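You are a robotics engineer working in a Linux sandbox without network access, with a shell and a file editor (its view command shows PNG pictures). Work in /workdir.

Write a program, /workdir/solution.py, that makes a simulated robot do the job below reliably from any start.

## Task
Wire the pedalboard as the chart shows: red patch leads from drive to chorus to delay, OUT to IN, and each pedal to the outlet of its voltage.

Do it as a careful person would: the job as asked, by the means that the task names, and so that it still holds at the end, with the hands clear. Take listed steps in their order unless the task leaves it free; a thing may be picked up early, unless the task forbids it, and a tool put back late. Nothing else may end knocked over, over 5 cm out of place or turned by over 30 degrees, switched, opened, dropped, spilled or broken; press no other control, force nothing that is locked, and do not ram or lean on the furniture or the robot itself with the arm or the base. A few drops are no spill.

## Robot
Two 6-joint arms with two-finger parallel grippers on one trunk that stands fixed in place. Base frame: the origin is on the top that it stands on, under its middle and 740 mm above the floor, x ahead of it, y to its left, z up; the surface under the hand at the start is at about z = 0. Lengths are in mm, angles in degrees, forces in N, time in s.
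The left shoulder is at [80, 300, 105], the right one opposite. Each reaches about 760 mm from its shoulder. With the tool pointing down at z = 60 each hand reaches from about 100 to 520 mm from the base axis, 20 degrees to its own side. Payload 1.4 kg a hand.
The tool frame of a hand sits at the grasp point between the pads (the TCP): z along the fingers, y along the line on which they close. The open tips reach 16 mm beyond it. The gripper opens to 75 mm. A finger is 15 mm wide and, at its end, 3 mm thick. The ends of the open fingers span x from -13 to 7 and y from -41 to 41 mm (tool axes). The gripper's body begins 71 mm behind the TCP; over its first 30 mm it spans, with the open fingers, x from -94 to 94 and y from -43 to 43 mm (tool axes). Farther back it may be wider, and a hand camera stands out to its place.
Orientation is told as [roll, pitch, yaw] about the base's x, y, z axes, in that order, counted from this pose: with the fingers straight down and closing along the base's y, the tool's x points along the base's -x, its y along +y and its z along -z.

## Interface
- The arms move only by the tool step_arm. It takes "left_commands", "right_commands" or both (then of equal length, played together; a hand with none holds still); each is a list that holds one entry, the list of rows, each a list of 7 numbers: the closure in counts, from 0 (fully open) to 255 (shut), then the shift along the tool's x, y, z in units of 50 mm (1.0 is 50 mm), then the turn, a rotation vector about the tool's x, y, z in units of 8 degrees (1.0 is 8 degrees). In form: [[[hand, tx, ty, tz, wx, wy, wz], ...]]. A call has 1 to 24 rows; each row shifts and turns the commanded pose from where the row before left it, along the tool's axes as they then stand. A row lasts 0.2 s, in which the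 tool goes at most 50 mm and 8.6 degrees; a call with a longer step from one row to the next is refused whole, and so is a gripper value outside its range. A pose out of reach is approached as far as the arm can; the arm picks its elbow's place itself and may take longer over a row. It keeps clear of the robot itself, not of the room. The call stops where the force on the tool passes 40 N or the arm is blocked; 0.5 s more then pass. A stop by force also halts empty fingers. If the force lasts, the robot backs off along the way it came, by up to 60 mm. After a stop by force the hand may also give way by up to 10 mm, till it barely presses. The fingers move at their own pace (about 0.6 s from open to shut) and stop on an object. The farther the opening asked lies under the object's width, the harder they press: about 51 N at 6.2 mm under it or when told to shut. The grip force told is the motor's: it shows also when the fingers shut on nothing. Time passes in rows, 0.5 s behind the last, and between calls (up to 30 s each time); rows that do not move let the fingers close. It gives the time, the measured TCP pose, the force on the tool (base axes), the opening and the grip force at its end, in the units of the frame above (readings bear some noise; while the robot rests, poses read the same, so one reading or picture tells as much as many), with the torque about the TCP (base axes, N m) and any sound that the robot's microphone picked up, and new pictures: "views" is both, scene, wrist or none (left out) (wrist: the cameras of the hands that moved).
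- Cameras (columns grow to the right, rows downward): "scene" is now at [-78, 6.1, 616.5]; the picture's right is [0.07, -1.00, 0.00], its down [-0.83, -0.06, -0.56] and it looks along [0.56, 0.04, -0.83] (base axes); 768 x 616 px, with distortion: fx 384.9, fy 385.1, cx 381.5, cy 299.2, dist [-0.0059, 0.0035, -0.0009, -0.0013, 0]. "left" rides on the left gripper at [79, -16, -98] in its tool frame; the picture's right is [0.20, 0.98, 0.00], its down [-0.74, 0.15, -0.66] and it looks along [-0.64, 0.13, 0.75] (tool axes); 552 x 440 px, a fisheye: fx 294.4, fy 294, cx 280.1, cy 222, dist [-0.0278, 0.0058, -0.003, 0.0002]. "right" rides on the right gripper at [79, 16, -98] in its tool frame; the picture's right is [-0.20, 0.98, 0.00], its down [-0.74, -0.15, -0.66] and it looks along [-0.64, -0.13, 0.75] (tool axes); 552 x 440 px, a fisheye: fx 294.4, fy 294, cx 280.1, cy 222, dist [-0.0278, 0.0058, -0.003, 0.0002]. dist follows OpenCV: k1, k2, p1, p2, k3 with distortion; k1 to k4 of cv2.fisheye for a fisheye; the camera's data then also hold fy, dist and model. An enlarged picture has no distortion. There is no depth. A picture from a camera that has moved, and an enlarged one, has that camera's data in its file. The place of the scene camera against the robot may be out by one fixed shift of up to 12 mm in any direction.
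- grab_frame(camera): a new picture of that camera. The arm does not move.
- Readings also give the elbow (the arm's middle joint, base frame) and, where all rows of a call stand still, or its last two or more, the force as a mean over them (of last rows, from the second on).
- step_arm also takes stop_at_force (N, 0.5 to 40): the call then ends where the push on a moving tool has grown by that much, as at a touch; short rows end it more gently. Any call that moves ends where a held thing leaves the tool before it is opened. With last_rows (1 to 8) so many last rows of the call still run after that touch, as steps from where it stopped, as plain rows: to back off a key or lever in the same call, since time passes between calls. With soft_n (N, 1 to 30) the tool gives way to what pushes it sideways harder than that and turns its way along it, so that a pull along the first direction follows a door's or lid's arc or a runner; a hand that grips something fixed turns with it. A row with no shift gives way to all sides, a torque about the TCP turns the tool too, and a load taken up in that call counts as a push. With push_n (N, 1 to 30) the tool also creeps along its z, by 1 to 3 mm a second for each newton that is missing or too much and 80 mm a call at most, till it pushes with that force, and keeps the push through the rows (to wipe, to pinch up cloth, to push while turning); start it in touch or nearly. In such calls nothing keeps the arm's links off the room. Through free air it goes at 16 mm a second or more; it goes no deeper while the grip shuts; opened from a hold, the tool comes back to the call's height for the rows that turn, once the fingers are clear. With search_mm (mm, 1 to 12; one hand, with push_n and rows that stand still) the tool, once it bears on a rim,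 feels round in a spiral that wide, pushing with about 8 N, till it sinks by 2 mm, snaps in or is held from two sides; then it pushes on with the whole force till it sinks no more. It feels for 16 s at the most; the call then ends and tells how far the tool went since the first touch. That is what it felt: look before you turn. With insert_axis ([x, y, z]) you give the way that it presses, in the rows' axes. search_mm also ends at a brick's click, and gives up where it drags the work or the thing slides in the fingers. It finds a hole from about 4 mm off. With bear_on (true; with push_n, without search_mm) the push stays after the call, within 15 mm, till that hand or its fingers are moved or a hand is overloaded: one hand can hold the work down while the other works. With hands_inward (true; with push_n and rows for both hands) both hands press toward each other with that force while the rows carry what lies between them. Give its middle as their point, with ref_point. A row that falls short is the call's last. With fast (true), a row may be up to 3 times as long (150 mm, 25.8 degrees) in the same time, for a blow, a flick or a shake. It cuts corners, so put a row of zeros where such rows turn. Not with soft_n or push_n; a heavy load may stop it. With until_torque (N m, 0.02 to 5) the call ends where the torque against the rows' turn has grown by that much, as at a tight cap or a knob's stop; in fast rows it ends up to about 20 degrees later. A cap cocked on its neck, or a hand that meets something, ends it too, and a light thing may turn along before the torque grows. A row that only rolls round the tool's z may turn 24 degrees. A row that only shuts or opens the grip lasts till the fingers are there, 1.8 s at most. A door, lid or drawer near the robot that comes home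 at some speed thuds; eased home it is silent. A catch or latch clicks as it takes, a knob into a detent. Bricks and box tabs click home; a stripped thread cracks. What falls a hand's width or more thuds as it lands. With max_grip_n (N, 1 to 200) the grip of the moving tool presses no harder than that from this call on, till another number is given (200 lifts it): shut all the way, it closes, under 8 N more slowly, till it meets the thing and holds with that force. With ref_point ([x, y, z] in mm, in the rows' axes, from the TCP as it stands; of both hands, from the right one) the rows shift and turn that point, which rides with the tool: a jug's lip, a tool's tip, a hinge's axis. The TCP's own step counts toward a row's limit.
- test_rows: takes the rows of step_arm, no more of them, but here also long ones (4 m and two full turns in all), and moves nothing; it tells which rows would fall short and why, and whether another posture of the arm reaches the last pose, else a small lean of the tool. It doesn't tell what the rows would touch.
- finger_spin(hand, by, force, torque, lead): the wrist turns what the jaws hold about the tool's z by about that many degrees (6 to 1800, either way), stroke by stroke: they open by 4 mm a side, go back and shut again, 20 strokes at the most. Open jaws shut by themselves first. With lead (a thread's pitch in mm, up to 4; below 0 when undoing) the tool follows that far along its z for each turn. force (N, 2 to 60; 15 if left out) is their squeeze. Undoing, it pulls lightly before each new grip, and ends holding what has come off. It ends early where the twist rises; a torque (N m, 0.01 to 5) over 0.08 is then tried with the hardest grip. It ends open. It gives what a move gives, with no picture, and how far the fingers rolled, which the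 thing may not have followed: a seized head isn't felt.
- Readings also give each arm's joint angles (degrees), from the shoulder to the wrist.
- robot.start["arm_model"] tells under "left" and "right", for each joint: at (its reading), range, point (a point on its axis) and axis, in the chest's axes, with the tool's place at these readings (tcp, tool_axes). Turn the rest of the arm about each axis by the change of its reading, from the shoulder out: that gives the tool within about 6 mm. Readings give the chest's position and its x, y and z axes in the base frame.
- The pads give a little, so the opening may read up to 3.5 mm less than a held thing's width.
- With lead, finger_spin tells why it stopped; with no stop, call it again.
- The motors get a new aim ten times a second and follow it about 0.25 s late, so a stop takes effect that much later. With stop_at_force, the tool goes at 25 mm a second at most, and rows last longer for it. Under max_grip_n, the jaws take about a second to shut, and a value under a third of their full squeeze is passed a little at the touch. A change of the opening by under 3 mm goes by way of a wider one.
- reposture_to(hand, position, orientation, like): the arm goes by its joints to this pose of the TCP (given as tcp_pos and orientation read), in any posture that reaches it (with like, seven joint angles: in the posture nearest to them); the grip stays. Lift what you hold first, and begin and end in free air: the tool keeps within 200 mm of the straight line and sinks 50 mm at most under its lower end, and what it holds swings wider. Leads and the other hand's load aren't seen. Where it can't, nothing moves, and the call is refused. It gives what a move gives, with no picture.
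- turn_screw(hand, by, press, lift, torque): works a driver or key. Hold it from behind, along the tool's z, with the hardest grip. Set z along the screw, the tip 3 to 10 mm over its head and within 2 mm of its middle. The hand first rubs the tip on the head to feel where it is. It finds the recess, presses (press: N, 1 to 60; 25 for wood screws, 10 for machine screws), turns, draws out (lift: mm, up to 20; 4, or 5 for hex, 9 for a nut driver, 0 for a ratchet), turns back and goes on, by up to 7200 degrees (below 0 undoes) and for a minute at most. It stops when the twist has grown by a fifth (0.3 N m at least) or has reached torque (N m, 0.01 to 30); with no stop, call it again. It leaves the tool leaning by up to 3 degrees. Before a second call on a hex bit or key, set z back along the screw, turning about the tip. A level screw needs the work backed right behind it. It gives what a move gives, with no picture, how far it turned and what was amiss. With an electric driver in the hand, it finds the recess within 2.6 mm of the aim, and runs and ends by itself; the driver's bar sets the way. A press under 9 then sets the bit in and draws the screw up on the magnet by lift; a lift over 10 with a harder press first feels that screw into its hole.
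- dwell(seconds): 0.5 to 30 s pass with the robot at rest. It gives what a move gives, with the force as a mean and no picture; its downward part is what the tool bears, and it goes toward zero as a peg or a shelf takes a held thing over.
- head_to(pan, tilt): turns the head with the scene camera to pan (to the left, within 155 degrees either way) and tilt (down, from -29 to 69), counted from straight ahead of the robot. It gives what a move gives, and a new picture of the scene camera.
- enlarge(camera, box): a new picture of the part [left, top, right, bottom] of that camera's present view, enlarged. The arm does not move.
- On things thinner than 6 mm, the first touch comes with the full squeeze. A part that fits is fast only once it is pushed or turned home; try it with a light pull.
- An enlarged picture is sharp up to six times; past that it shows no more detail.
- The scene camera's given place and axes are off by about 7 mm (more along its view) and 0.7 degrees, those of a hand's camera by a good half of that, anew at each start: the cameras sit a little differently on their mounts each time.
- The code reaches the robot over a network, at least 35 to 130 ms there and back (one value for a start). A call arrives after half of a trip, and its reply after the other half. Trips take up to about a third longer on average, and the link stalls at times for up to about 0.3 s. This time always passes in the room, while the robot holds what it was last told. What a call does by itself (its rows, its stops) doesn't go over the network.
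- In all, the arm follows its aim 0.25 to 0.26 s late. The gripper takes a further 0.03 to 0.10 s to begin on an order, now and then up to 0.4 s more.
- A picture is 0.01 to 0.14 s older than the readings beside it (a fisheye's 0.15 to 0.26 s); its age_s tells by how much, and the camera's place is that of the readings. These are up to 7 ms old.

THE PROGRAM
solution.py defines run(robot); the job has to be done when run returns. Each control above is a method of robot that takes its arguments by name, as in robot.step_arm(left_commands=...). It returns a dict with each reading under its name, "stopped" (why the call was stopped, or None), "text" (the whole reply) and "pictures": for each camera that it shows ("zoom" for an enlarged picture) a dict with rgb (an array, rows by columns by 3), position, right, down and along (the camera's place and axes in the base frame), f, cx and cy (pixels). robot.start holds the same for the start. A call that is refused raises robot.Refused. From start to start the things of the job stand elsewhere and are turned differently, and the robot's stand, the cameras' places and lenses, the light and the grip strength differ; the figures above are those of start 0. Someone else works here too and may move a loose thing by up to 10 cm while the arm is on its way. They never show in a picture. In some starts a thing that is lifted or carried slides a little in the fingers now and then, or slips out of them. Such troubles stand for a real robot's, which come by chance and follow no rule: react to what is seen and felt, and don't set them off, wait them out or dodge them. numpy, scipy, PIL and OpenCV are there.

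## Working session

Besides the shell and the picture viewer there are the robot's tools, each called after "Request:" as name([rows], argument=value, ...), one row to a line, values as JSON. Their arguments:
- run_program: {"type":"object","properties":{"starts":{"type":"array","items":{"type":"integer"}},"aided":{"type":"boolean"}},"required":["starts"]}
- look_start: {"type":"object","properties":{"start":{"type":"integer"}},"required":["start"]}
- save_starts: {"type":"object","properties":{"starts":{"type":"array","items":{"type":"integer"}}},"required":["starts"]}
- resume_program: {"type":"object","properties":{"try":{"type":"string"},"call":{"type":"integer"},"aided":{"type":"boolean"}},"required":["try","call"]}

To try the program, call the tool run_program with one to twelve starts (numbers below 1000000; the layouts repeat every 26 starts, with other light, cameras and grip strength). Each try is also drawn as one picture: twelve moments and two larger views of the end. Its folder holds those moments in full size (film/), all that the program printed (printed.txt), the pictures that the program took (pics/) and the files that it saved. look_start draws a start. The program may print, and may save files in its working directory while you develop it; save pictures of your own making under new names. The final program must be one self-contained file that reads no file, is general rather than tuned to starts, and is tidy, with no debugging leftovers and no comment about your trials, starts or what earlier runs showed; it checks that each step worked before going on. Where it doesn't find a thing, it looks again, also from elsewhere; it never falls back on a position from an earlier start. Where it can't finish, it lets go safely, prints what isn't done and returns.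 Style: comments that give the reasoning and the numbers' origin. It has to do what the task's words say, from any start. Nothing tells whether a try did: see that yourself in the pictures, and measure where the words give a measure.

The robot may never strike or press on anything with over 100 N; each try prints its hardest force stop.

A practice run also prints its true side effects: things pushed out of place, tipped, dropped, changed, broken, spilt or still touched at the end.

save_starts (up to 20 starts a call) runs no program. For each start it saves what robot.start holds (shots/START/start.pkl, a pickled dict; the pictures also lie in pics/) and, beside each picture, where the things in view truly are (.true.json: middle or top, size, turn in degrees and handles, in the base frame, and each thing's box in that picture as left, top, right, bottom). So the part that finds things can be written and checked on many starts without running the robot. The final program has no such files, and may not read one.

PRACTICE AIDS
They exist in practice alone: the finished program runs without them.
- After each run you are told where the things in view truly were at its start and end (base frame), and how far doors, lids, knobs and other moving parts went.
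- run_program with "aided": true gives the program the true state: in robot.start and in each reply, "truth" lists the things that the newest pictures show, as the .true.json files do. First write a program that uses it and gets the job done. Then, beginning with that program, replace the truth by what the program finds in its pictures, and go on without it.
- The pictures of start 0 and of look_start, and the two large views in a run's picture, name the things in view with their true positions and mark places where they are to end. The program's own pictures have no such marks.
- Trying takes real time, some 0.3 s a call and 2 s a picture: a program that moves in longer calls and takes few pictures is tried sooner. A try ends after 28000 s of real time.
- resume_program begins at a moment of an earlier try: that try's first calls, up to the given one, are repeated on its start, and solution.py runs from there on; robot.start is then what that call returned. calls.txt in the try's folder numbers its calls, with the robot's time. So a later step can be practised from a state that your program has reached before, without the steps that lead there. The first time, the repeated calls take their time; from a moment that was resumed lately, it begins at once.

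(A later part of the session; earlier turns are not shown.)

```bash
cd /workdir && cat src/50_table.py
```

```text
# ---------------------------------------------------------------------------------------------
# The table from above: where plugs lie, and which cable joins which
# ---------------------------------------------------------------------------------------------
TABLE = grid([-30, -60, 4.0], Y, X, 500, 310, 1.0)        # all that the arms reach, at a cable's top
LINK = 5.0                                        # mm between the points of a traced cable
UNTRACED = 14.0                                   # the cost of no trace at all; clear ones cost 2 to 6
CERTAIN = 14.0                                    # log odds that nothing is taken to be surer than


def turn_between(a, b):
    return np.abs((a - b + 180) % 360 - 180)


def apart(points, others):
    """Each point's distance to the nearest of the others."""
    return np.linalg.norm(points[:, None] - others, axis=-1).min(1)


def ramp(value, none, full):
    return np.clip((value - none) / (full - none), 0, 1)


def disc(size):
    return cv2.getStructuringElement(cv2.MORPH_ELLIPSE, (size, size))


def cells(points):
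    """Row and column of points in a map of TABLE."""
    at = np.rint(np.asarray(points)[..., :2] - TABLE[0, 0, :2]).astype(int)
    return at[..., 0].clip(0, TABLE.shape[0] - 1), at[..., 1].clip(0, TABLE.shape[1] - 1)


def paint(image, points, width, value):
    cv2.polylines(image, [np.stack(cells(points)[::-1], -1)], False, value, int(width))


def way_of(yaw):
    a = np.radians(yaw)
    return np.stack([np.cos(a), np.sin(a)], -1)


class Lying:
    """A plug on the table, or a stack of them: the middle of its body, its heading, and how well it matched."""

    def __init__(self, kind, middle, yaw, score=1.0):
        self.kind, self.middle, self.yaw, self.score = kind, np.array(middle, float)[..., :2], yaw, score

    def at(self, s):
        """The point of its axis that lies s mm behind the tip."""
        return self.middle + (self.kind.pin + self.kind.body / 2 - np.asarray(s))[..., None] * way_of(self.yaw)

    @property
    def pose(self):
        return plug_pose(self.at(0) @ [X, Y] + self.kind.radius * Z, self.yaw)


# What a plug looks like from above. Each test names a map, a range behind the tip, some distances
# from the axis (mm), whether the map is high (1) or low (0) there, and how much of the match is
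# lost where the worse and the better side fail it. A power plug is known by its outline if it lies
# alone, or by its bright pin, which shows unless it points away from the camera.
BLACK_BODY = [("solid", (12, 34), (0, 2, 3.8), 1, 1, 0), ("solid", (12, 16), (3.5,), 1, 0.5, 0),
              ("solid", (30, 34), (3.5,), 1, 0.4, 0), ("black", (38, 54), (0,), 1, 0.6, 0),
              ("hidden", (12, 34), (0,), 0, 1, 0)]
LOOKS = {
    BARREL: [BLACK_BODY + [("solid", (-8, 2), (0, 3), 0, 0.7, 0), ("solid", (-2, 4), (5.5,), 0, 0.3, 0.3),
                           ("solid", (12, 34), (9,), 0, 0.3, 0.4), ("solid", (41, 51), (6,), 0, 0.3, 0.3)],
             BLACK_BODY + [("metal", (3, 7), (0,), 1, 0.7, 0), ("solid", (1, 7), (0,), 0, 0.6, 0),
                           ("metal", (1, 7), (7,), 0, 0.1, 0.6), ("solid", (12, 34), (8,), 0, 0.04, 0.2),
                           ("solid", (39, 49), (5.5,), 0, 0.04, 0.1), ("solid", (1, 7), (5,), 0, 0.04, 0.1)]],
    PATCH: [[("red", (66, 84), (0, 1.5), 1, 0.6, 0), ("red", (66, 72), (2.7,), 1, 0.4, 0),
             ("red", (66, 80), (6.5,), 0, 0.15, 0.3), ("red", (4, 60), (0, 3), 0, 1, 0), ("solid", (34, 60), (0, 3), 0, 0.6, 0),
             ("hidden", (20, 60), (0,), 0, 0.6, 0), ("edge", (32, 62), (7,), 1, 0.3, 0.4),
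             ("edge", (2, 28), (3.1,), 1, 0.3, 0.4)]]}


class Overhead:
    """Maps of the table's plane, put together from pictures; the earlier ones are the sharper."""

    def __init__(self, views):
        rgb = np.zeros(TABLE.shape, np.float32)
        for view in views[::-1]:
            part = view.sample(TABLE)
            rgb = np.where(np.isnan(part), rgb, part)
        self.rgb = rgb = rgb + 3
        # The bare table is what has the prevailing hue. All else is judged against its local colour.
        tint = np.log(cv2.blur(rgb, (3, 3)) / np.median(rgb[rgb[..., 0] > 3][::7], 0))
        bare = ((np.ptp(tint, axis=-1) < 0.3) & (np.abs(tint[..., 0]) < 0.6)).astype(np.float32)
        table = ((cv2.blur(rgb * bare[..., None], (61, 61)) + 0.01 * rgb[bare > 0][::7].mean(0))
                 / (cv2.blur(bare, (61, 61))[..., None] + 0.01))
        ratio, hue = rgb / table, np.array([2, 0, -1], np.float32)
        warmth = (rgb @ hue) / (table @ hue)      # about 0.15 on black, grey highlights included, and 0.6 in shadows
        self.maps = {"black": ramp(warmth, 0.62, 0.42),
                     "solid": cv2.morphologyEx(ramp(warmth, 0.5, 0.32), cv2.MORPH_CLOSE, disc(3)),
                     "metal": cv2.dilate(ramp(ratio[..., 2], 0.6, 0.95) * ramp(ratio[..., 2] / ratio[..., 0], 1.05, 1.3), disc(3)),
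                     "red": ramp(ratio[..., 0] / ratio[..., 1], 1.45, 1.95) * (ratio[..., 0] > 0.25),
                     "hidden": cv2.dilate(cv2.erode(1 - bare, disc(39)), disc(55)) * (1 - bare)}    # board, robot, unseen
        self.eye = views[0].pose.p
        corners = self.shows_at(np.array(list(itertools.product(*np.transpose(BOARD)))))
        self.board = cv2.fillConvexPoly(0 * bare, cv2.convexHull(np.stack(cells(corners)[::-1], -1)), 1) > 0
        self.maps["hidden"][self.board] = 1
        shade = cv2.GaussianBlur(np.log(rgb.mean(-1)), (0, 0), 0.6)
        self.slope = np.dstack(np.gradient(shade))
        self.claimed = np.zeros_like(bare)        # cables that are accounted for

    def shows_at(self, points):
        """Where points above the table show in the maps."""
        return self.eye + (points - self.eye) * (self.eye[2] - TABLE[0, 0, 2]) / (self.eye[2] - points[..., 2:])

    def match(self, kind, middles, yaws):
        """How well plugs with these middles and headings agree with the maps, from 0 to 1."""
        ahead, aside = way_of(yaws)[:, None], way_of(yaws + 90)[:, None]

        def passes(name, span, offsets, high, worse, better):
            s, t = (a.reshape(-1, 1) for a in np.meshgrid(np.arange(span[0], span[1] + 1, 2.0), offsets))
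            axis = middles[:, None] + (kind.pin + kind.body / 2 - s) * ahead
            at = cells([axis + t * aside, axis - t * aside])
            if name == "edge":
                value = np.abs((self.slope[at] * aside).sum(-1))
                value = np.minimum((value / (value + 0.04)).mean(-1) / 0.75, 1)
            else:
                value = self.maps[name][at].mean(-1)
            return 1 - np.array([better, worse]) @ np.sort(np.abs(high - value), 0)
        return np.max([np.prod([passes(*test) for test in look], 0) for look in LOOKS[kind]], 0)

    def plugs(self, kind, least=0.5):
        """All that looks like a plug of this kind."""
        free = self.maps["hidden"] == 0
        if kind is BARREL:                        # its body is thicker than a cable
            seeds = (cv2.erode(self.maps["solid"], disc(7)) > 0.5) & free
        else:                                     # its boot is red, 22 mm behind the body's middle
            seeds = (cv2.erode(self.maps["red"], disc(3)) > 0.5) & free
        seeds = TABLE[::2, ::2, :2][seeds[::2, ::2]]
        if not len(seeds):
            return []
        yaws = np.tile(np.arange(-180, 180, 8.0), len(seeds))
        middles = np.repeat(seeds, 45, 0) + (kind is PATCH) * 22 * way_of(yaws)
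        scores = np.concatenate([self.match(kind, middles[k:k + 20000], yaws[k:k + 20000])
                                 for k in range(0, len(yaws), 20000)])
        rng, found = np.random.default_rng(0), []
        while scores.max() > least - 0.25 and len(found) < 14:
            best = np.r_[middles[scores.argmax()], yaws[scores.argmax()]]
            scores[np.linalg.norm(middles - best[:2], axis=1) < 9] = 0
            for spread in (1.0, 0.6, 0.4):
                tries = best + spread * rng.normal(0, [2, 2, 4], (300, 3))
                fit = self.match(kind, tries[:, :2], tries[:, 2])
                best = tries[np.argsort(-fit)[:12]].mean(0)
            lean = (self.shows_at(np.r_[best[:2], kind.radius]) - best)[:2]       # its axis is above a cable's top
            found.append(Lying(kind, best[:2] - lean, best[2], fit.max()))
        return [plug for plug in found if plug.score > least]

    def traces(self, kind, start, ends):
        """Follow the cable from one plug's boot by a beam search. For each of the other plugs: the
        cost of the best smooth line of a cable's length that ends there, and that line. Last comes
        the best line with no set end, as far as the cable shows."""
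        cable = np.minimum(cv2.GaussianBlur(self.maps["red" if kind is PATCH else "black"], (0, 0), 1.0) / 0.85, 1)
        missing = np.where(self.maps["hidden"] > 0, 0.45 - 0.2 * cable, np.maximum(1 - cable, 0.25 * self.claimed))
        bends = np.array([-24, -17, -11, -6, -2.5, 0, 2.5, 6, 11, 17, 24])
        offsets = np.repeat(np.arange(-2, 3.0), 5)[:, None] * way_of(start.yaw + 90)
        at, yaw = start.at(kind.length) + offsets, start.yaw + 180 + np.tile(np.arange(-10, 11.0, 5), 5)
        bend, cost, history = np.zeros(25), np.zeros(25), [(at, np.zeros(25, int))]

        def line_to(index, steps):
            line = []
            for points, parents in history[steps::-1]:
                line.append(points[index])
                index = parents[index]
            return np.array(line[::-1])

        results = [(np.inf, None)] * len(ends)
        for n in range(1, int(1.15 * kind.cable / LINK)):
            parent, change = np.repeat(np.arange(len(at)), len(bends)), np.tile(bends, len(at))
            yaw = yaw[parent] + change
            stride = LINK * way_of(yaw)
            at = at[parent] + stride
            cost = (cost[parent] + (missing[cells(at)] + missing[cells(at - stride / 2)]) / 2
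                    + (change / 40) ** 2 + ((change - bend[parent]) / 40) ** 2)
            order = np.argsort(cost)
            state = np.rint(np.c_[at / 2, yaw % 360 / 8][order]) @ [1e6, 1e3, 1]
            keep = order[np.sort(np.unique(state, return_index=True)[1])[:700]]
            at, yaw, bend, cost = at[keep], yaw[keep], change[keep], cost[keep]
            history.append((at, parent[keep]))
            short = abs(n * LINK / kind.cable - 1)
            for k, end in enumerate(ends if short < 0.2 else []):
                total = (cost + (np.linalg.norm(at - end.at(kind.length), axis=1) / 4) ** 2
                         + (turn_between(yaw, end.yaw) / 25) ** 2 + (short / 0.06) ** 2)
                if total.min() < results[k][0]:
                    results[k] = total.min(), line_to(total.argmin(), n)
        line = line_to(0, int(0.95 * kind.cable / LINK))
        shown = np.cumsum(0.2 - missing[cells(line)])
        return results + [(np.inf, line[:shown.argmax() + 1])]


class End:
    """One plug of a lead: in a socket, or else where it was last seen lying."""

    def __init__(self, kind):
        self.kind, self.mate, self.socket, self.seen, self.cable = kind, None, None, None, None
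        self.places = []                          # where it lay, or should have got to
        self.stirred = self.laid = False          # since then, has its lead been touched? Was it laid there by hand?
        self.sureness = 0.0                       # log odds that its mate is the right one
        self.traced = UNTRACED                    # the cost of the trace to its mate
        self.caught = False                       # does the board hold its cable?
        self.home = False                         # is it known to sit all the way in its socket?
        self.tried = []                           # the moves made with it so far

    def unplug(self):
        self.places, self.stirred = [Lying(self.kind, SOCKETS[self.socket] - 70 * X, 0.0)], True
        self.socket, self.home, self.cable = None, False, None


def distinct(plugs):
    """The best first; of two that share a body or a boot, only the better."""
    kept = []
    for plug in sorted(plugs, key=lambda p: -p.score):
        own = plug.at(np.linspace(plug.kind.pin + 6, plug.kind.length, 9))
        if all(np.sort(apart(own, p.at(np.arange(0, p.kind.length + 20, 2.0))))[2] > 5.5 for p in kept):
            kept.append(plug)
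    return kept


def pairings(ends):
    """All ways to pair these off."""
    if not ends:
        return [frozenset()]
    return [rest | {frozenset((ends[0], mate))} for mate in ends[1:]
            for rest in pairings([end for end in ends[1:] if end is not mate])]


def unlike(end, plug):
    """How much speaks against a plug in sight being this end. Costs are in units of log odds, here
    from how far plugs stray: left alone mostly under 4 mm, laid by hand 10 to 30, else up to 100."""
    cost = 25 * max(0.88 - plug.score, 0)
    if end.places:
        moved = min(np.linalg.norm(plug.middle - p.middle) + turn_between(plug.yaw, p.yaw) / 4 for p in end.places)
        cost += min(moved / 4, 1.5 if end.stirred else 5) + moved / (12 if end.laid else 60)
    return cost


def against_cable(found, traced):
    """What speaks against two plugs being mates, from the costs of the traces between them; the
    last row is for a plug out of sight. A trace says little, since it can change cables where they
    cross, and get lost in a curl. At a pinch, the two plugs of a lead lie close."""
    joined = np.pad(np.minimum(np.minimum(traced, traced.T), UNTRACED), (0, 1), constant_values=UNTRACED)
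    for (i, a), (j, b) in itertools.permutations(enumerate(found), 2):
        joined[i, j] += min(np.linalg.norm(a.middle - b.middle) / 30, 3.5)
    return 0.45 * joined


def share_out(free, anchors, found, joined, beliefs, finished):
    """Which of the found plugs is which free end (-1: not in sight), and which ends are mates.
    All ways are tried. joined: what speaks against a cable between two plugs, the anchors last.
    beliefs: what spoke against each pairing so far; it is brought up to date. Thus plugs that
    can't be told apart in a heap leave their pairing open, till a cable shows clearly."""
    ends = free + anchors
    ways = np.array([way + tuple(range(len(found), len(found) + len(anchors)))
                     for way in itertools.product(range(-1, len(found)), repeat=len(free))
                     if len(set(way) - {-1}) == len(way) - way.count(-1)])
    column = dict(zip(ends, ways.T))
    own = sum(np.array([unlike(end, plug) for plug in found] + [10.0])[column[end]] for end in free)
    known = {pairing: min([cost for old, cost in beliefs.items() if pairing <= old], default=CERTAIN * bool(beliefs))
             for pairing in pairings(ends) if not any(pair <= set(anchors) for pair in pairing)}
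    costs = {pairing: own + cost + sum(joined[column[a], column[b]] for a, b in pairing) for pairing, cost in known.items()}
    likeliest = min(costs, key=lambda pairing: costs[pairing].min())
    best, least = ways[costs[likeliest].argmin()], costs[likeliest].min()
    beliefs.clear()
    for row in np.flatnonzero((np.sort(ways) == np.sort(best)).all(1)):       # the same plugs under other names
        name = {ends[i]: ends[j] for i, j in zip(np.argsort(ways[row], kind="stable"), np.argsort(best, kind="stable"))}
        for pairing, cost in costs.items():
            renamed = frozenset(frozenset(map(name.get, pair)) for pair in pairing) | finished
            beliefs[renamed] = min(beliefs.get(renamed, CERTAIN), cost[row] - least)
    for pair in likeliest:
        for end, mate in itertools.permutations(pair):
            end.mate = mate
            end.sureness = min([cost for pairing, cost in beliefs.items() if pair not in pairing], default=CERTAIN)
    return dict(zip(ends, best))


def identify(overhead, ends, plugged, beliefs, closer=()):
    """Tell which of the plugs in sight is which end, by where the ends were before, and which are
    mates, by their cables. `plugged` maps the ends that are in sockets to how they show from above.
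    closer: maps from the hand cameras, which may show more plugs."""
    kind, free = ends[0].kind, [end for end in ends if end not in plugged]
    found = [p for p in distinct([p for maps in (overhead, *closer) for p in maps.plugs(kind)])
             if all(np.linalg.norm(p.middle - q.middle) > 14 or turn_between(p.yaw, q.yaw) > 20
                    for q in plugged.values())][:len(free) + 2]
    finished = [pair for pair in itertools.combinations(plugged, 2) if pair[0].mate is pair[1]]
    for end, mate in finished:                    # their cables lead to no loose plug
        cost, line = overhead.traces(kind, plugged[end], [plugged[mate]])[0]
        if cost < 20:
            paint(overhead.claimed, line, 4, 1)
    anchors = [end.mate for end in free if end.mate in plugged]
    starts = found + [plugged[end] for end in anchors]
    traces = [overhead.traces(kind, start, starts) for start in starts]
    joined = np.array([[t[0] for t in row[:-1]] for row in traces]).reshape(len(starts), len(starts))
    index = share_out(free, anchors, found, against_cable(found, joined), beliefs, frozenset(map(frozenset, finished)))
    for end, i in index.items():
        j = index[end.mate]
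        end.seen, end.cable = starts[i] if i >= 0 else None, None
        if i >= 0:
            end.places, end.stirred, end.laid = [end.seen], False, False
            options = [(UNTRACED, traces[i][-1][1], 1)] + [(*traces[i][j], 1), (*traces[j][i], -1)] * int(j >= 0)
            end.traced, line, way = min(options, key=lambda option: option[0])
            end.cable = line[::way]
```

```bash
cd /workdir && cat src/60_bench.py src/40_plug.py
```

```text
# ---------------------------------------------------------------------------------------------
# The bench: what is known of the scene, and how it is kept up to date
# ---------------------------------------------------------------------------------------------
def hand_points(opening):
    """Points on the outside of the fingers, the gripper's body, its camera and the wrist (tool axes)."""
    points = [(x, side * (opening / 2 + out), CORNER[2] - up)
              for up in (0, 7, 15, 25, 40, 60) for side in (-1, 1) for out in (0, 3 + 0.4 * up)
              for x in np.linspace(-1 - 0.75 * up, 6 + 0.3 * up, 4)]
    points += itertools.product((-94, -60, -25, 10), (-48, 0, 48), (-71, -130))
    points += itertools.product((71, 105), (-33, 0, 33), (-88, -122))
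    return np.array(points, float)


class Bench:
    def __init__(self, robot):
        self.robot = robot
        self.left, self.right = self.arms = [Arm(robot, side) for side in ("left", "right")]
        self.left.other, self.right.other = self.right, self.left
        self.ends = [End(kind) for kind in [PATCH] * 4 + [BARREL] * 6]
        for k, end in enumerate(self.ends):
            end.mate = self.ends[k ^ 1]
        self.beliefs = {PATCH: {}, BARREL: {}}    # what speaks against each way to pair the plugs
        self.scene = self.views = self.overhead = None
        self.labels = []
        self.misses = []                          # where fingers have come down in vain

    @property
    def filled(self):
        return {end.socket: end for end in self.ends if end.socket}

    @property
    def marks(self):
        return [mark for mark in HOLES if mark.socket not in self.filled] + self.labels

    def paid_out(self, end, spot):
        """Note that the lead has hung from this end, so that the plug now at the spot is its mate."""
        end.mate.places, end.mate.laid = [spot], True
        beliefs = self.beliefs[end.kind]
        beliefs.update({pairing: CERTAIN for pairing in beliefs if frozenset((end, end.mate)) not in pairing})

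    def enlarge_table(self, wide):
        """Three-fold enlargements of the table: left and right in front of the board, and beside it."""
        return [enlarged(self.robot, "scene", wide, wide.pixels(np.array([x, y, 0.0])), np.array([256, 205]))
                for x, y in ((-130, 130), (-130, -280), (110, -370))]

    def find_frame(self):
        """Find the board for the first time, turning the head if it has to. Returns the pictures."""
        for pan, tilt in ((0, 56), (15, 52), (-15, 52), (0, 45)):
            wide = View(self.robot.head_to(pan=pan, tilt=tilt)["pictures"]["scene"])
            board = find_board(wide)
            if board is None:
                continue
            wide.pose = board.inv() @ wide.told
            coarse_register(wide, [12, 12, 12, 0.8, 0.8, 0.8])
            views = self.enlarge_table(wide)
            if len(register(views[:2], self.marks, [10, 10, 10, 0.5, 0.5, 0.5], (8, 3))) < 6:
                continue
            wide.pose = views[2].pose = views[0].pose
            self.labels = print_marks(views[:2])
            base = wide.pose @ wide.told.inv()    # the robot stands on the same table, so it is level
            board = base.inv()
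            for arm in self.arms:
                arm.base = Pose(turn(heading(board.R[:, 0]) * Z), board.p * [1, 1, 0]).inv()
            self.scene = wide
            return views
        raise Setback("the pedalboard isn't in sight")

    def follow_frame(self):
        """The head stands still, so what its pictures show to have changed is the board's slide
        over the table. The frame goes with the board. Returns the pictures, None if it is lost."""
        wide = View(self.robot.grab_frame(camera="scene")["pictures"]["scene"])
        wide.pose = before = self.scene.pose
        flat = [15, 15, 0.01, 0.001, 0.001, 3]
        for search in (False, True):
            if search:
                wide.pose = self.left.base.inv() @ before
                board = find_board(wide)
                if board is None:
                    return None
                wide.pose = board.inv() @ wide.pose
                coarse_register(wide, [20, 20, 0.01, 0.001, 0.001, 2])
            views = self.enlarge_table(wide)
            if len(register(views[:2], self.marks, flat, (8, 3))) >= 8:
                wide.pose = views[2].pose = views[0].pose
                for arm in self.arms:
                    arm.base = wide.pose @ before.inv() @ arm.base
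                self.scene = wide
                return views
        return None

    def look_down(self, place):
        """A map of the table round a place, from a hand camera 230 mm above it. None if none gets there."""
        options = [(arm, tool_pose([*(place + 30 * way_of(yaw)), 130], yaw)) for arm in self.arms for yaw in range(-90, 91, 30)]
        options = [(arm, tool) for arm, tool in options if arm.slack(tool) > 6 and self.room(tool, OPEN) > 15]
        if not options:
            return None
        arm, tool = max(options, key=lambda option: option[0].slack(option[1]))
        arm.move(tool, speed=48, rest=2)
        view = arm.zoom(place @ [X, Y] + 70 * np.array([X, -X, Y, -Y]))
        arm.park()
        return Overhead([view])

    def look(self, closer_at=()):
        """Take the arms out of the way, and find the board and all loose plugs."""
        closer = [maps for maps in map(self.look_down, closer_at) if maps]
        for arm in self.arms:
            arm.park()
        views = (self.scene and self.follow_frame()) or self.find_frame()
        self.overhead, self.views = Overhead(views + [self.scene]), views
        for hole, view in itertools.product(HOLES, views[:2]):    # a plug can be pulled out again by its cable
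            if hole.socket in self.filled and hole.find(view, 2.5, tones(view)[0]) is not None:
                print("SETBACK came out", hole.socket)
                self.filled[hole.socket].unplug()
        for kind in (PATCH, BARREL):
            ends = [end for end in self.ends if end.kind is kind]
            if not all(end.socket for end in ends):
                identify(self.overhead, ends, {end: self.projected(end) for end in ends if end.socket},
                         self.beliefs[kind], closer)

    def projected(self, end):
        """Where a plug in a socket shows in the table's plane."""
        kind = end.kind
        boot = self.overhead.shows_at(SOCKETS[end.socket] + (kind.home - kind.length) * X)
        return Lying(kind, boot + (kind.body / 2 + 10) * X, 0.0)

    def depths(self):
        """How deep each plug sits in its socket, by six-fold enlargements; None where it doesn't show clearly."""
        depths, no_hand = {}, Pose(p=-1000 * Z)
        for name, (y, *_) in BOXES.items():
            ends = [end for socket, end in self.filled.items() if socket[0] == name]
            if ends:
                view = enlarged(self.robot, "scene", self.scene, self.scene.pixels([-20, y, SOCKET_Z]), np.array([128, 103]))
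                register([view], self.marks, [0.5, 0.5, 0.5, 0.05, 0.05, 0.05], (2.5,))
            for end in ends:
                home = Pose(p=SOCKETS[end.socket] + MOUTH + end.kind.home * X)
                plug, strength = fit_plug(view, end.kind, home, [5, 0.5, 0.5, 1, 1], no_hand, 0)
                print("   depth", end.socket, round(strength, 2), plug.minus(home))
                depths[end] = plug.p[0] if strength > 0.25 else None
        return depths

    def sight(self, arm, rough=False):
        """The tool's true pose by the marks that its camera sees; None if they aren't found.
        rough: the arm's model may still be centimetres off, so begin with the boxes' colours."""
        view = arm.view()
        believed = view.pose
        if rough:
            coarse_register(view, [15, 15, 15, 3, 3, 3])
        found = register([view], self.marks, [5, 5, 5, 2, 2, 2] if rough else [3, 3, 3, 1, 1, 1], (12, 6, 2.5))
        print("   sight", arm.side, len(found), view.pose.minus(believed))
        if len(found) < (8 if rough else 3) or sum(not mark.socket for _, mark, _ in found) < 2:
            return None                           # holes alone could be taken for their neighbours
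        return view.pose @ arm.mount.inv()

    def find_fingertips(self, arm):
        """The fingers are what stays dark in pictures from several places over the table; their
        tips show where the camera truly sits."""
        out = 1 if arm is self.left else -1
        arm.opening, brightest = 70, 0
        for k, (x, y) in enumerate(((235, 160), (215, 120), (245, 90), (225, 50), (250, 130), (225, 190), (210, 80))):
            go(arm, arm.base @ tool_pose([x, y * out, 90], -45 * out), speed=48, rest=2)
            tips = arm.zoom(arm.pose([CORNER + 40 * Y, CORNER - 40 * Y]))
            tips.rgb = brightest = np.maximum(brightest, tips.rgb)
            tips.pose = arm.mount
            shift = fingertip_shift(tips, arm.gap)
            print("   tips", shift)
            if k >= 2 and shift is not None:
                arm.mount = arm.mount.shifted(-shift)
                return
        raise Setback(f"the {arm.side} camera doesn't show the fingertips clearly")

    def calibrate(self, arm):
        """Look at the board from several postures, to learn the arm's errors."""
        self.find_fingertips(arm)
        out = 1 if arm is self.left else -1
        middle = BOXES["chorus" if arm is self.left else "delay"][0]
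        for x, aside, z, yaw, pitch in ((-170, 70, 90, 10, 5), (-110, 120, 100, -25, 20), (-100, 30, 110, 0, 20),
                                        (-140, -20, 130, 15, 25), (-190, 110, 90, -10, 0), (-130, 60, 90, -15, 15),
                                        (-110, -40, 100, -20, 10), (-90, 80, 100, 10, 10)):
            tool = tool_pose([x, middle + aside * out, z], yaw * out, pitch)
            if len(arm.sights) < 3 and arm.slack(tool) > 8 and arm.room(tool) > 20:
                if arm.move(tool, speed=48, rest=2):
                    arm.park()
                    continue
                tool = self.sight(arm, rough=not arm.sights)
                if tool is not None:
                    arm.learn(tool @ arm.mount)
        print("   errors", arm.errors)
        if len(arm.sights) < 2:
            raise Setback(f"the {arm.side} camera doesn't find the board")

    def obstacles(self):
        """Boxes (low corner, high corner) that the hands must keep out of."""
        boxes = [BOARD,
                 ((175, -220, 0), (400, 220, 320)),               # the chart behind it
                 ((-900, -900, 0), (900, -590, 900))]             # the wall on its right
        for name, (y, half, depth, top, _) in BOXES.items():
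            boxes.append(((0, y - half, 0), (depth, y + half, top)))
            if name in PEDALS:                    # knobs and switch
                boxes.append(((22, y - half, 0), (depth, y + half, top + 22)))
        for socket, end in self.filled.items():
            y, r = SOCKETS[socket][1], end.kind.radius
            boxes.append(((end.kind.home - end.kind.length, y - r, 0), (0, y + r, SOCKET_Z + r)))
            if end.kind is PATCH:                 # its stiff cable stands out before it bends
                boxes.append(((-70, y - 2, 0), (0, y + 2, SOCKET_Z)))
        return np.array(boxes, float)

    def room(self, tool, opening):
        """The least distance between the hand in this pose and an obstacle."""
        points, boxes = tool(hand_points(opening))[:, None], self.obstacles()
        gaps = np.maximum(np.maximum(boxes[:, 0] - points, points - boxes[:, 1]), 0)
        return np.linalg.norm(gaps, axis=-1).min()


# ---------------------------------------------------------------------------------------------
# Plugs as the hand cameras see them. A plug's pose has its origin at the tip, and x pointing
# the way it goes in. Sizes in mm, measured in enlarged pictures.
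# ---------------------------------------------------------------------------------------------
class Kind:
    def __init__(self, name, pin, pin_radius, body, radius, boot_radii, cable_radius, cable, home, grips, forces):
        self.name, self.pin, self.body, self.radius, self.cable_radius = name, pin, body, radius, cable_radius
        self.back, self.length = pin + body, pin + body + 10.0
        self.home = home                          # how deep its tip goes into a socket
        self.grips, self.forces = grips, forces
        self.cable = cable                        # its length between the boots
        # radius against distance from the tip: chamfered pin, body, rubber boot
        self.profile = np.array([(0, pin_radius - 1.3), (1.8, pin_radius), (pin, pin_radius), (pin + 0.2, radius),
                                 (self.back - 0.3, radius), (self.back, boot_radii[0]),
                                 (self.length, boot_radii[1]), (self.length + 0.1, cable_radius)])

    def radius_at(self, s):
        return np.interp(s, *self.profile.T, left=0)


PATCH = Kind("patch", 30.0, 3.1, 34.0, 6.85, (4.1, 3.15), 2.3, 268.0, 30.0, (56, 60, 54), (12, 14, 16))
BARREL = Kind("power", 10.0, 2.7, 26.0, 5.4, (3.3, 2.4), 1.7, 520.0, 10.0, (37, 39, 35), (10, 12, 14))
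CORNER = np.array([6.0, 0.0, 16.0])               # between the fingertips' corners on the camera's side (tool axes)


def plug_pose(tip, yaw):
    return Pose(about(Z, yaw), tip)


def heading(v):
    return np.degrees(np.arctan2(v[1], v[0]))


def outline(kind, eye):
    """The plug's edges as seen from `eye` (in the plug's axes): points, tangents, and weights."""
    u = unit(eye * [0, 1, 1])
    v = np.cross(X, u)
    ring = lambda a: np.cos(a) * u + np.sin(a) * v
    edges = []
    for (s0, r0), (s1, r1) in zip(kind.profile, kind.profile[1:]):
        for s in np.arange(s0 + 0.8, s1, 2.0):    # the flanks
            r = r0 + (r1 - r0) * (s - s0) / (s1 - s0)
            for side in (-1, 1):
                edges.append((*(r * ring(side * np.arccos(min(r / (eye @ u), 1))) - s * X), *X, 0.6))
    behind = eye[0] < -kind.length
    for k, arc, weight in ((1, 0, 1.2), (3, 0, 1.0), (4, np.pi, 1.0), (5, 0, 0.7), (6, 0, 0.5)):
        s, r = kind.profile[k]                    # the rims: of each the half that shows as an edge
        for a in arc + (0 if behind else np.pi) + np.linspace(-1.3, 1.3, 13):
            edges.append((*(r * ring(a) - s * X), *ring(a + np.pi / 2), weight))
    edges = np.array(edges)
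    ray = edges[:, None, :3] + unit(eye - edges[:, :3])[:, None] * np.arange(0.5, 40, 0.5)[:, None]
    shows = (np.linalg.norm(ray[..., 1:], axis=-1) > kind.radius_at(-ray[..., 0]) - 0.15).all(1)
    return edges[shows, :3], edges[shows, 3:6], edges[shows, 6]


def behind_fingers(points, eye, gap):
    """Which points (tool axes) the fingers hide: each is a wedge that widens away from its tip."""
    ray = points[:, None] + unit(eye - points)[:, None] * np.arange(1, 70, 1.0)[:, None]
    x, y, up = ray[..., 0], np.abs(ray[..., 1]) - gap / 2, CORNER[2] - ray[..., 2]
    return ((up > 0) & (y > 0) & (y < 3 + 0.4 * up) & (x < CORNER[0] + 0.3 * up) & (x > -1 - 0.75 * up)).any(1)


def edge_maps(rgb, px_per_mm):
    """Strength of edges in eight directions, from 0 to 1; brightness and its changes count little."""
    image = cv2.GaussianBlur(np.log(rgb + 12), (0, 0), max(0.8, 0.12 * px_per_mm))
    gx, gy = (cv2.Sobel(image, cv2.CV_32F, *d) * px_per_mm / 8 for d in ((1, 0), (0, 1)))
    xx, yy, xy = (gx * gx).mean(-1), (gy * gy).mean(-1), (gx * gy).mean(-1)
    maps = []
    for a in np.arange(8) * np.pi / 8:
        c, s = np.cos(a), np.sin(a)
        across = np.sqrt(np.maximum(xx * c * c + 2 * xy * c * s + yy * s * s, 0))
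        along = np.sqrt(np.maximum(xx * s * s - 2 * xy * c * s + yy * c * c, 0))
        g = np.maximum(across - along, 0)
        maps.append(g / (g + 0.3))
    return np.array(maps, np.float32)


def fit_plug(view, kind, guess, sigma, tool, gap):
    """The plug's pose that lays its outline on the picture's edges, searched around a guess.
    sigma: the guess's spread along the plug's x, y, z (mm) and in rise and heading (degrees).
    Returns the pose and the mean edge strength along the outline."""
    px_per_mm = view.f / np.linalg.norm(guess.p - view.pose.p)
    sharp = edge_maps(view.rgb, px_per_mm)
    widened = {mm: np.array([cv2.GaussianBlur(cv2.dilate(m, np.ones((2 * round(mm * px_per_mm / 2) + 1,) * 2)),
                                              (0, 0), mm * px_per_mm / 2) for m in sharp]) for mm in (2.4, 1.0, 0.4)}
    pivot = -(kind.pin + kind.body / 2) * X
    rng, sigma = np.random.default_rng(0), np.array(sigma, float)

    def placed(d):
        R = turn(np.c_[np.zeros(len(d)), -d[:, 3], d[:, 4]])
        return guess.R @ R, guess(pivot + d[:, :3] - R @ pivot)

    def search(mean, cov, maps, count, rounds):
        R, p = placed(mean[None])
        pose = Pose(R[0], p[0])
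        points, tangents, weight = outline(kind, pose.inv()(view.pose.p))
        weight = weight * ~behind_fingers((tool.inv() @ pose)(points), tool.inv()(view.pose.p), gap)
        way = view.pixels(pose(points + 0.1 * tangents)) - view.pixels(pose(points))
        bins = np.rint(np.arctan2(way[:, 0], -way[:, 1]) / (np.pi / 8)).astype(int) % 8
        for _ in range(rounds):
            d = rng.multivariate_normal(mean, cov, count)
            R, p = placed(d)
            px = view.pixels(points @ R.transpose(0, 2, 1) + p[:, None])
            ok = view.inside(px)
            u, v = np.moveaxis(np.rint(px * ok[..., None]).astype(int), -1, 0)
            strength = (maps[bins, v, u] * ok) @ weight / max(weight.sum(), 1)
            score = strength - 0.004 * ((d / sigma) ** 2).sum(1)
            order = np.argsort(-score)[:25]
            mean, cov = d[order].mean(0), 1.5 * np.cov(d[order].T) + np.diag((0.015 * sigma) ** 2)
        return score[order[0]], strength[order[0]], mean, cov

    results = []
    for slide in (0, -1, 1, -2, 2):               # rims can be taken for one another, so start at several places
        mean, cov = slide * 0.8 * sigma * [1, 0, 0, 0, 0], np.diag((sigma * [0.5, 1, 1, 1, 1]) ** 2)
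        for maps, count, rounds in ((widened[2.4], 700, 2 * (sigma[1] > 2)), (widened[1.0], 700, 3), (widened[0.4], 300, 3), (sharp, 200, 5)):
            if rounds:
                score, strength, mean, cov = search(mean, cov, maps, count, rounds)
        results.append((score, strength, mean))
    _, strength, mean = max(results, key=lambda r: r[0])
    R, p = placed(mean[None])
    return Pose(R[0], p[0]), strength


def fingertip_shift(view, gap):
    """How far the fingertips show from where they should be, in a picture whose pose is in tool
    axes; their known distance gives the depth. None if they aren't seen against a plain ground."""
    tips = []
    for side in (-1, 1):
        centre = CORNER + side * (gap / 2 + 1.5) * Y      # a tip is 3 mm thick
        out = unit(np.cross(Y, centre - view.pose.p))
        points = grid(centre, Y, out * np.sign(out[2]), 11, 11, 0.1)
        image = np.nan_to_num(view.sample(points).max(-1))
        dark = image < (np.percentile(image[:30], 5) + np.median(image[-80:])) / 2
        labels = cv2.connectedComponents(dark.astype(np.uint8))[1]
        if not dark[0].any():
            return None
        rows, cols = np.nonzero(labels == np.bincount(labels[0][dark[0]]).argmax())
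        end = cols[(rows > rows.max() - 12) & (rows < rows.max() - 4)]
        if rows.max() > len(image) - 5 or not len(end) or np.ptp(end) > 45:
            return None
        tips.append(points[rows.max(), 0] + 0.1 * end.mean() * Y)
    span = tips[1] - tips[0]
    shift = view.pose.p + (np.mean(tips, 0) - view.pose.p) * (gap + 3) / np.linalg.norm(span) - CORNER
    return shift if np.hypot(span[0], span[2]) < 2 and np.linalg.norm(shift) < 14 else None
```

```bash
cd /workdir && cat src/30_arm.py src/10_view.py
```

```text
# ---------------------------------------------------------------------------------------------
# The arms
# ---------------------------------------------------------------------------------------------
JOINTS = [0, 1, 3, 4, 5, 6]                       # the third of the seven readings is no joint
UPRIGHT = np.array([0, 0, 0, 0, 90, 0.0])
DOWN = np.diag([-1.0, 1.0, -1.0])                 # the tool's axes at orientation [0, 0, 0]
OPEN = 75.0
STIFFNESS = np.array([80, 80, 80, 10, 10, 10.0])  # N m per radian: read torque against the joints' lag
# Balls round the fingers, the gripper and its camera (x, y, z in tool axes, radius). With the
# shapes in Arm.room they are fitted to what test_rows tells of the robot's body, to within 10 mm.
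HULL = np.array([(0, 0, -31, 39), (-47, 0, -88, 65), (85, 0, -99, 22.0)])


class Setback(Exception):
    """A step didn't work. The hand lets go safely, and the job goes on from a fresh look."""


def tool_pose(p, yaw=0.0, pitch=0.0, roll=0.0):
    """The tool heading along yaw, its fingers pitched that way, and rolled about that heading."""
    return Pose(about(Z, yaw) @ about(X, roll) @ about(Y, -pitch) @ DOWN, p)


class Chain:
    """An arm's kinematics from robot.start["arm_model"], in the base frame: a swing about the
    upright, three pitch joints, and a wrist whose last two axes meet."""

    def __init__(self, start, side):
        model, chest = start["arm_model"][side], np.array(start["chest position"])
        self.rest, self.limits = np.array(model["at"])[JOINTS], np.array(model["range"])[JOINTS]
        self.points, self.axes = np.array(model["point"])[JOINTS] + chest, unit(np.array(model["axis"])[JOINTS])
        self.tool = Pose(np.array(model["tool_axes"]).T, model["tcp"] + chest)
        # Stretched upright, the arm lies in one plane with all axes along the base's. That rids
        # the model of its rounding, so that the closed solution below is exact.
        tool, axes, points = self.frames(UPRIGHT)
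        points[:, 1] = tool.p[1] = points[0, 1]
        self.rest, self.axes, self.points, self.tool = UPRIGHT, np.round(axes), points, Pose(np.round(tool.R), tool.p)
        wrist = np.r_[points[5, :2], points[4, 2]]
        self.wrist = self.tool.inv()(wrist)
        self.links = np.diff([*points[:4], wrist], axis=0) @ [1, 0, 1j]          # as complex numbers in that plane
        self.limits[2, 0] = np.angle(self.links[2] / self.links[1], deg=True) + 10      # never quite straight

    def frames(self, q):
        """The tool's pose, and each joint's axis and a point on it."""
        R, t, axes, points = np.eye(3), np.zeros(3), [], []
        for axis, point, step in zip(self.axes, self.points, turn(self.axes * (q - self.rest)[:, None])):
            axes.append(R @ axis)
            points.append(R @ point + t)
            t, R = t + R @ (point - step @ point), R @ step
        return Pose(R, t) @ self.tool, np.array(axes), np.array(points)

    def pose(self, q):
        return self.frames(q)[0]

    def solve(self, goal):
        """Joint angles for a pose, or for a stack of poses. Too far off, the arm points that way."""
        foot, upper, fore, hand = self.links
        x, y, z = np.moveaxis(goal.R @ self.wrist + goal.p - self.points[0], -1, 0)
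        swing = np.arctan2(y, x)
        R = about(Z, -np.degrees(swing)) @ goal.R @ self.tool.R.T
        pitch = np.arctan2(R[..., 0, 2], R[..., 2, 2]) % (2 * np.pi)
        span = np.hypot(x, y) + 1j * z - foot - hand * np.exp(-1j * pitch)
        bend = (abs(span) ** 2 - abs(upper) ** 2 - abs(fore) ** 2) / (2 * abs(upper * fore))
        elbow = np.arccos(np.clip(bend, -1, 1)) + np.angle(fore / upper)
        shoulder = np.angle((upper + fore * np.exp(-1j * elbow)) / span)
        q = np.stack([swing, shoulder, elbow, pitch - shoulder - elbow, -np.arcsin(R[..., 1, 2].clip(-1, 1)),
                      np.arctan2(R[..., 1, 0], R[..., 1, 1])], -1)
        return UPRIGHT + np.degrees(q) * self.axes.sum(1)

    def slack(self, q):
        """Degrees left to the nearest joint limit."""
        return np.minimum(q - self.limits[:, 0], self.limits[:, 1] - q).min(-1)


class Arm:
    """One arm, moved in the board's frame.

    The readings are those of the motors, so the true pose is modelled as the read joints plus an
    offset each, on a base that stands a little off; every sight of the board refines both.
    Friction lets each joint rest up to `lag` degrees behind its command, so commands lead by
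    that much in the direction of travel."""

    def __init__(self, robot, side):
        self.robot, self.side, self.base, self.other = robot, side, Pose(), None
        self.chain = Chain(robot.start, side)
        self.lag = np.array([0.35, 0.82, 0.87, 0.6, 0.58, 0.5])        # both refined by every free move
        self.bias = np.array([0, -0.25, -0.08, -0.1, 0, 0])
        self.errors = np.zeros(9)                 # six joint offsets, then the base's shift
        self.sights = []
        self.opening, self.holding, self.parked, self.adrift = OPEN, False, False, False
        self.take(robot.start)
        self.restart()
        self.lens = View(robot.start["pictures"][side])
        self.mount = self.read.inv() @ self.lens.told

    def restart(self):
        self.command, self.aim = self.read, self.q
        self.lead = self.load = self.trim = np.zeros(6)

    def take(self, reply):
        """Note a reply's readings. Joints come from the pose, which is told more finely."""
        get = lambda name: np.array(reply[f"{self.side}_{name}"], float)
        self.read = Pose(Rotation.from_euler("xyz", get("orientation"), degrees=True).as_matrix() @ DOWN,
                         get("tcp_pos"))
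        self.q = self.chain.solve(self.read)
        self.gap, self.squeeze = float(get("finger_gap")), float(get("finger_force"))
        self.force = self.base.R @ get("force")
        self.reply = reply

    def pose_at(self, q, errors=None):
        errors = self.errors if errors is None else errors
        return self.base @ self.chain.pose(q + errors[:6]).shifted(errors[6:])

    @property
    def pose(self):
        return self.pose_at(self.q)

    def joints_for(self, pose):
        """The readings at which the tool truly has this pose."""
        return self.chain.solve((self.base.inv() @ pose).shifted(-self.errors[6:])) - self.errors[:6]

    def room(self, pose):
        """How far the hand is from the head's post, the shoulders and the plinth."""
        tool = self.base.inv() @ pose
        x, y, z = np.moveaxis(HULL[:, :3] @ np.swapaxes(tool.R, -1, -2) + tool.p[..., None, :], -1, 0)
        shoulder = np.hypot(np.hypot(x - 76, np.abs(y) - 300), np.maximum(z - 104, 0))
        return (np.min([np.hypot(x, y) - 21, shoulder - 56, np.maximum(x - 91, z - 62)], 0) - HULL[:, 3]).min(-1)

    def slack(self, pose):
        """Degrees left to the nearest joint limit; room to the robot's body counts in the same way."""
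        return np.minimum(self.chain.slack(self.joints_for(pose)), self.room(pose) / 2 + 6)

    def clears(self, tools):
        """Does the robot find no fault with going through these poses, from above the first?"""
        goals = [self.command] + [self.chain.pose(self.joints_for(tool)) for tool in (tools[0].shifted(50 * Z), *tools)]
        steps = [a.inv() @ b for a, b in zip(goals, goals[1:])]
        rows = [[0, *map(float, step.p / 50), *map(float, turn_of(step.R) / 8)] for step in steps]
        text = self.robot.test_rows(**{self.side + "_commands": [rows]})["text"]
        if "fall short" in text: print("   test", text)
        return "robot's body" not in text

    def learn(self, camera):
        """Refit the errors to all true camera poses seen so far (each good to 1 mm, 0.4 degrees)."""
        self.sights.append((self.q, self.base.inv() @ camera))
        self.refit()

    def refit(self):
        prior = np.array([1, 1, 1, 2, 2, 3, 12, 12, 3.0])

        def misses(errors):
            return np.concatenate([(self.pose_at(q, errors) @ self.mount).minus(self.base @ seen)
                                   / [1, 1, 1, 0.4, 0.4, 0.4] for q, seen in self.sights] + [errors / prior])
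        self.errors = least_squares(misses, self.errors, loss="soft_l1", max_nfev=8).x

    def rows_to(self, goal):
        """Rows that take the command to a base-frame pose, within a row's 50 mm and 8.6 degrees."""
        step = self.command.inv() @ goal
        spin = turn_of(step.R)
        n = int(max(1, np.ceil(np.linalg.norm(step.p) / 49), np.ceil(np.linalg.norm(spin) / 8.5)))
        self.command = goal
        return [[self.closure(), *(turn(spin * k / n).T @ step.p / n / 50), *(spin / n / 8)] for k in range(n)]

    def closure(self):
        return round(255 * (1 - self.opening / OPEN))

    def still(self, n):
        return [[self.closure(), 0, 0, 0, 0, 0, 0]] * n

    def play(self, rows):
        """Run rows, 24 to a call. Returns why the arm stopped early, or None."""
        self.heard = ""
        for k in range(0, len(rows), 24):
            part = [[float(x) for x in row] for row in rows[k:k + 24]]
            reply = self.robot.step_arm(**{self.side + "_commands": [part]})
            self.take(reply)
            self.heard += str(reply.get("heard", ""))
            if reply["stopped"]:
                for arm in (self, self.other):    # a stop leaves both commands about where the arms are
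                    arm.take(reply)
                    arm.restart()
                self.adrift = True
                return reply["stopped"]
            if "out of reach" in reply["text"]:
                print("   short:", [l for l in reply["text"].split("\n") if "out of reach" in l])
                self.reset_command()
                return "out of reach"
        return None

    def reset_command(self):
        """Rows add up, so a stop or a row that fell short leaves the command off by an unknown
        amount, which grows with the way travelled. Set it anew, to where the arm is."""
        position, orientation, joints = (self.reply[f"{self.side}_{name}"]
                                         for name in ("tcp_pos", "orientation", "joint angles"))
        self.restart()
        try:
            self.take(self.robot.reposture_to(hand=self.side, position=position, orientation=orientation, like=joints))
            self.adrift = False
        except self.robot.Refused as e:
            print("   refused", e)
            self.adrift = True

    def give(self, q, force, point):
        """How far (degrees) the soft joints give when the tool pushes with `force` at `point`."""
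        pose, axes, points = self.chain.frames(q)
        return np.degrees(np.cross(axes, pose(point) - points) @ (self.base.R.T @ force) / 1000 / STIFFNESS)

    def rows_through(self, *goals, speed=35.0, push=None):
        """Rows through poses in straight lines, at `speed` mm a row.
        push: a force and its point (tool axes) that the tool is to exert at the end."""
        path = [self.aim]
        if np.linalg.norm(goals[-1].p - self.pose_at(self.aim).p) > 50:
            self.trim = np.zeros(6)
        least = min(14, self.room(self.pose_at(self.aim)), self.room(goals[-1])) - 1

        def kept_off(pose):                       # the way bends round the robot's body, which is behind it
            return next((p for p in (pose.shifted(d * X) for d in range(0, 150, 3)) if self.room(p) > least), pose)

        for goal in map(kept_off, goals):
            q0, p0 = path[-1], self.pose_at(path[-1]).p
            q1 = self.joints_for(goal)
            if self.chain.slack(q1) < 0:
                raise Setback(f"the {self.side} arm can't reach")
            n = int(max(1, np.ceil(np.linalg.norm(goal.p - p0) / speed), np.ceil(np.abs(q1 - q0).max() / 7)))
            for t in np.arange(1, n + 1) / n:     # turning as the joints would keeps within their limits
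                blend = q0 + t * (q1 - q0)
                q = self.joints_for(kept_off(Pose(self.pose_at(blend).R, p0 + t * (goal.p - p0))))
                path.append(blend if self.chain.slack(q) < 1 else q)
        load = np.zeros(6) if push is None else self.give(path[-1], *push)
        path += [path[-1]] * int(np.abs(load - self.load).max() / 4 + 2 - len(path))
        rows = []
        for before, q, part in zip(path, path[1:], np.linspace(self.load, load, len(path))[1:]):
            self.lead = np.where(np.abs(q - before) > 0.04, np.sign(q - before), self.lead)
            command = np.clip(q + part + self.lead * self.lag + self.bias + self.trim, *(self.chain.limits + [0.7, -0.7]).T)
            rows += self.rows_to(self.chain.pose(command))
        self.aim, self.load, self.parked = path[-1], load, False
        return rows

    def move(self, *goals, speed=35.0, rest=1, free=True):
        """Go through poses and rest for some rows. Where a free move ends tells of the friction."""
        first = self.q
        stopped = self.play(self.rows_through(*goals, speed=speed) + self.still(rest))
        if free and rest and not stopped:
            miss = ((self.aim - first) * self.lead > 0.5) * np.clip(self.aim - self.q, -0.3, 0.3)
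            self.lag += 0.15 * miss * self.lead
            self.bias += 0.25 * miss
        return stopped

    def creep(self, goal, speed=12.0):
        """A short move that starts from where the joints have really come to rest. The friction is
        the same a few millimetres on, so this ends much nearer its goal than a long move does."""
        lag = self.chain.solve(self.command) - self.q - self.load
        self.aim, self.trim = self.q, np.clip(lag - self.lead * self.lag - self.bias, -1.5, 1.5)
        return self.move(goal, speed=speed, free=False)

    def grip(self, opening):
        self.opening = opening
        self.play(self.still(2))

    def park(self):
        """Up and back over the arm's own base, where it hides nothing from the scene camera."""
        if not self.parked:
            out = 1 if self.side == "left" else -1
            self.move(self.base @ tool_pose([310, 330 * out, 260], 7 * out, 35), speed=48, rest=0)
            self.parked = True
        if self.adrift:
            self.reset_command()

    def view(self):
        """The hand camera's picture, with the pose that the arm's model gives it."""
        view = View(self.robot.grab_frame(camera=self.side)["pictures"][self.side])
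        view.pose = self.pose @ self.mount
        return view

    def zoom(self, points):
        """An enlarged picture of these points, with the pose that the arm's model gives it."""
        self.lens.pose = self.pose @ self.mount
        px = self.lens.pixels(points)
        return enlarged(self.robot, self.side, self.lens, (px.min(0) + px.max(0)) / 2, max(110, np.ptp(px, axis=0).max() + 50))


import itertools

import cv2
import numpy as np
from scipy.optimize import least_squares
from scipy.spatial.transform import Rotation

X, Y, Z = np.eye(3)


def unit(v):
    return v / (np.linalg.norm(v, axis=-1, keepdims=True) + 1e-12)


def turn(rotvec_deg):
    return Rotation.from_rotvec(np.array(rotvec_deg, float), degrees=True).as_matrix()


def about(axis, degrees):
    return turn(np.multiply.outer(degrees, axis))


def turn_of(R):
    return Rotation.from_matrix(R).as_rotvec(degrees=True)


class Pose:
    """A rigid placement, or a stack of them: R holds the axes as columns, p the origin."""

    def __init__(self, R=np.eye(3), p=np.zeros(3)):
        self.R, self.p = np.array(R, float), np.array(p, float)

    def __matmul__(self, other):
        return Pose(self.R @ other.R, (self.R @ other.p[..., None])[..., 0] + self.p)

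    def __call__(self, points):
        return np.asarray(points, float) @ self.R.T + self.p

    def inv(self):
        return Pose(self.R.T, -self.R.T @ self.p)

    def nudged(self, d):
        """Shifted by d[:3] mm and turned about its own origin by d[3:] degrees (outer axes)."""
        return Pose(turn(d[3:]) @ self.R, self.p + d[:3])

    def shifted(self, d):
        return Pose(self.R, self.p + d)

    def minus(self, other):
        return np.r_[self.p - other.p, turn_of(self.R @ other.R.T)]


class View:
    """A picture with its lens, and the camera's pose: as told by the robot, and as believed."""

    def __init__(self, pic):
        self.rgb = np.asarray(pic["rgb"], np.float32)
        self.f, self.fy = pic["f"], pic.get("fy", pic["f"])
        self.cx, self.cy = pic["cx"], pic["cy"]
        self.dist, self.fisheye = pic.get("dist"), pic.get("model") == "fisheye"
        axes = np.array([pic["right"], pic["down"], pic["along"]]).T
        self.told = Pose(Rotation.from_matrix(axes).as_matrix(), pic["position"])
        self.pose = self.told

    def lens(self, c):
        """Pixels of points given in the camera's axes."""
        x, y, z, d = c[..., 0], c[..., 1], c[..., 2], self.dist
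        if self.fisheye:
            r = np.hypot(x, y) + 1e-9
            t = np.arctan2(r, z)
            t2 = t * t
            k = t * (1 + t2 * (d[0] + t2 * (d[1] + t2 * (d[2] + t2 * d[3])))) / r
            x, y = x * k, y * k
        else:
            z = np.maximum(z, 1e-3)
            x, y = x / z, y / z
            if d is not None:
                r2 = x * x + y * y
                k = 1 + r2 * (d[0] + r2 * (d[1] + r2 * d[4]))
                x, y = (x * k + 2 * d[2] * x * y + d[3] * (r2 + 2 * x * x),
                        y * k + 2 * d[3] * x * y + d[2] * (r2 + 2 * y * y))
        return np.stack([self.f * x + self.cx, self.fy * y + self.cy], -1)

    def pixels(self, points, pose=None):
        return self.lens((pose or self.pose).inv()(points))

    def inside(self, px, margin=0):
        h, w = self.rgb.shape[:2]
        u, v = px[..., 0], px[..., 1]
        ok = (u >= margin) & (u <= w - 1 - margin) & (v >= margin) & (v <= h - 1 - margin)
        if self.fisheye:                          # the corners beyond the image circle are black
            ok &= np.hypot(u - self.cx, v - self.cy) < 0.97 * self.f - margin
        return ok

    def sample(self, points, image=None):
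        """The picture's values at a 2-D grid of points; NaN where it doesn't reach."""
        px = self.pixels(points).astype(np.float32)
        out = cv2.remap(self.rgb if image is None else image, px[..., 0], px[..., 1], cv2.INTER_LINEAR)
        out[~self.inside(px)] = np.nan
        return out


def enlarged(robot, camera, view, centre, size):
    """A new, enlarged picture of the pixels around `centre` in a camera's view, with that view's pose."""
    full = np.array(view.rgb.shape[1::-1])
    size = np.minimum(size, full)
    corner = np.clip(centre - size / 2, 0, full - size)
    zoom = View(robot.enlarge(camera=camera, box=[int(v) for v in (*corner, *(corner + size))])["pictures"]["zoom"])
    zoom.pose = view.pose
    return zoom


def grid(centre, a, b, half_a, half_b, step):
    """Points of a flat patch: columns run along a, rows along b."""
    u = np.arange(-round(half_a / step), round(half_a / step) + 1) * step
    v = np.arange(-round(half_b / step), round(half_b / step) + 1) * step
    return np.asarray(centre, float) + u[None, :, None] * a + v[:, None, None] * b


def peak(score):
    """Highest value of a 2-D map, and its place (column, row) from the middle, between pixels."""
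    r, c = np.unravel_index(np.argmax(score), score.shape)
    h, w = score.shape
    if not (0 < r < h - 1 and 0 < c < w - 1):
        return -1.0, np.zeros(2)

    def vertex(a, b, c_):
        return 0.5 * (a - c_) / min(a - 2 * b + c_, -1e-9)
    return score[r, c], np.array([c - (w - 1) / 2 + vertex(*score[r, c - 1:c + 2]),
                                  r - (h - 1) / 2 + vertex(*score[r - 1:r + 2, c])])
```

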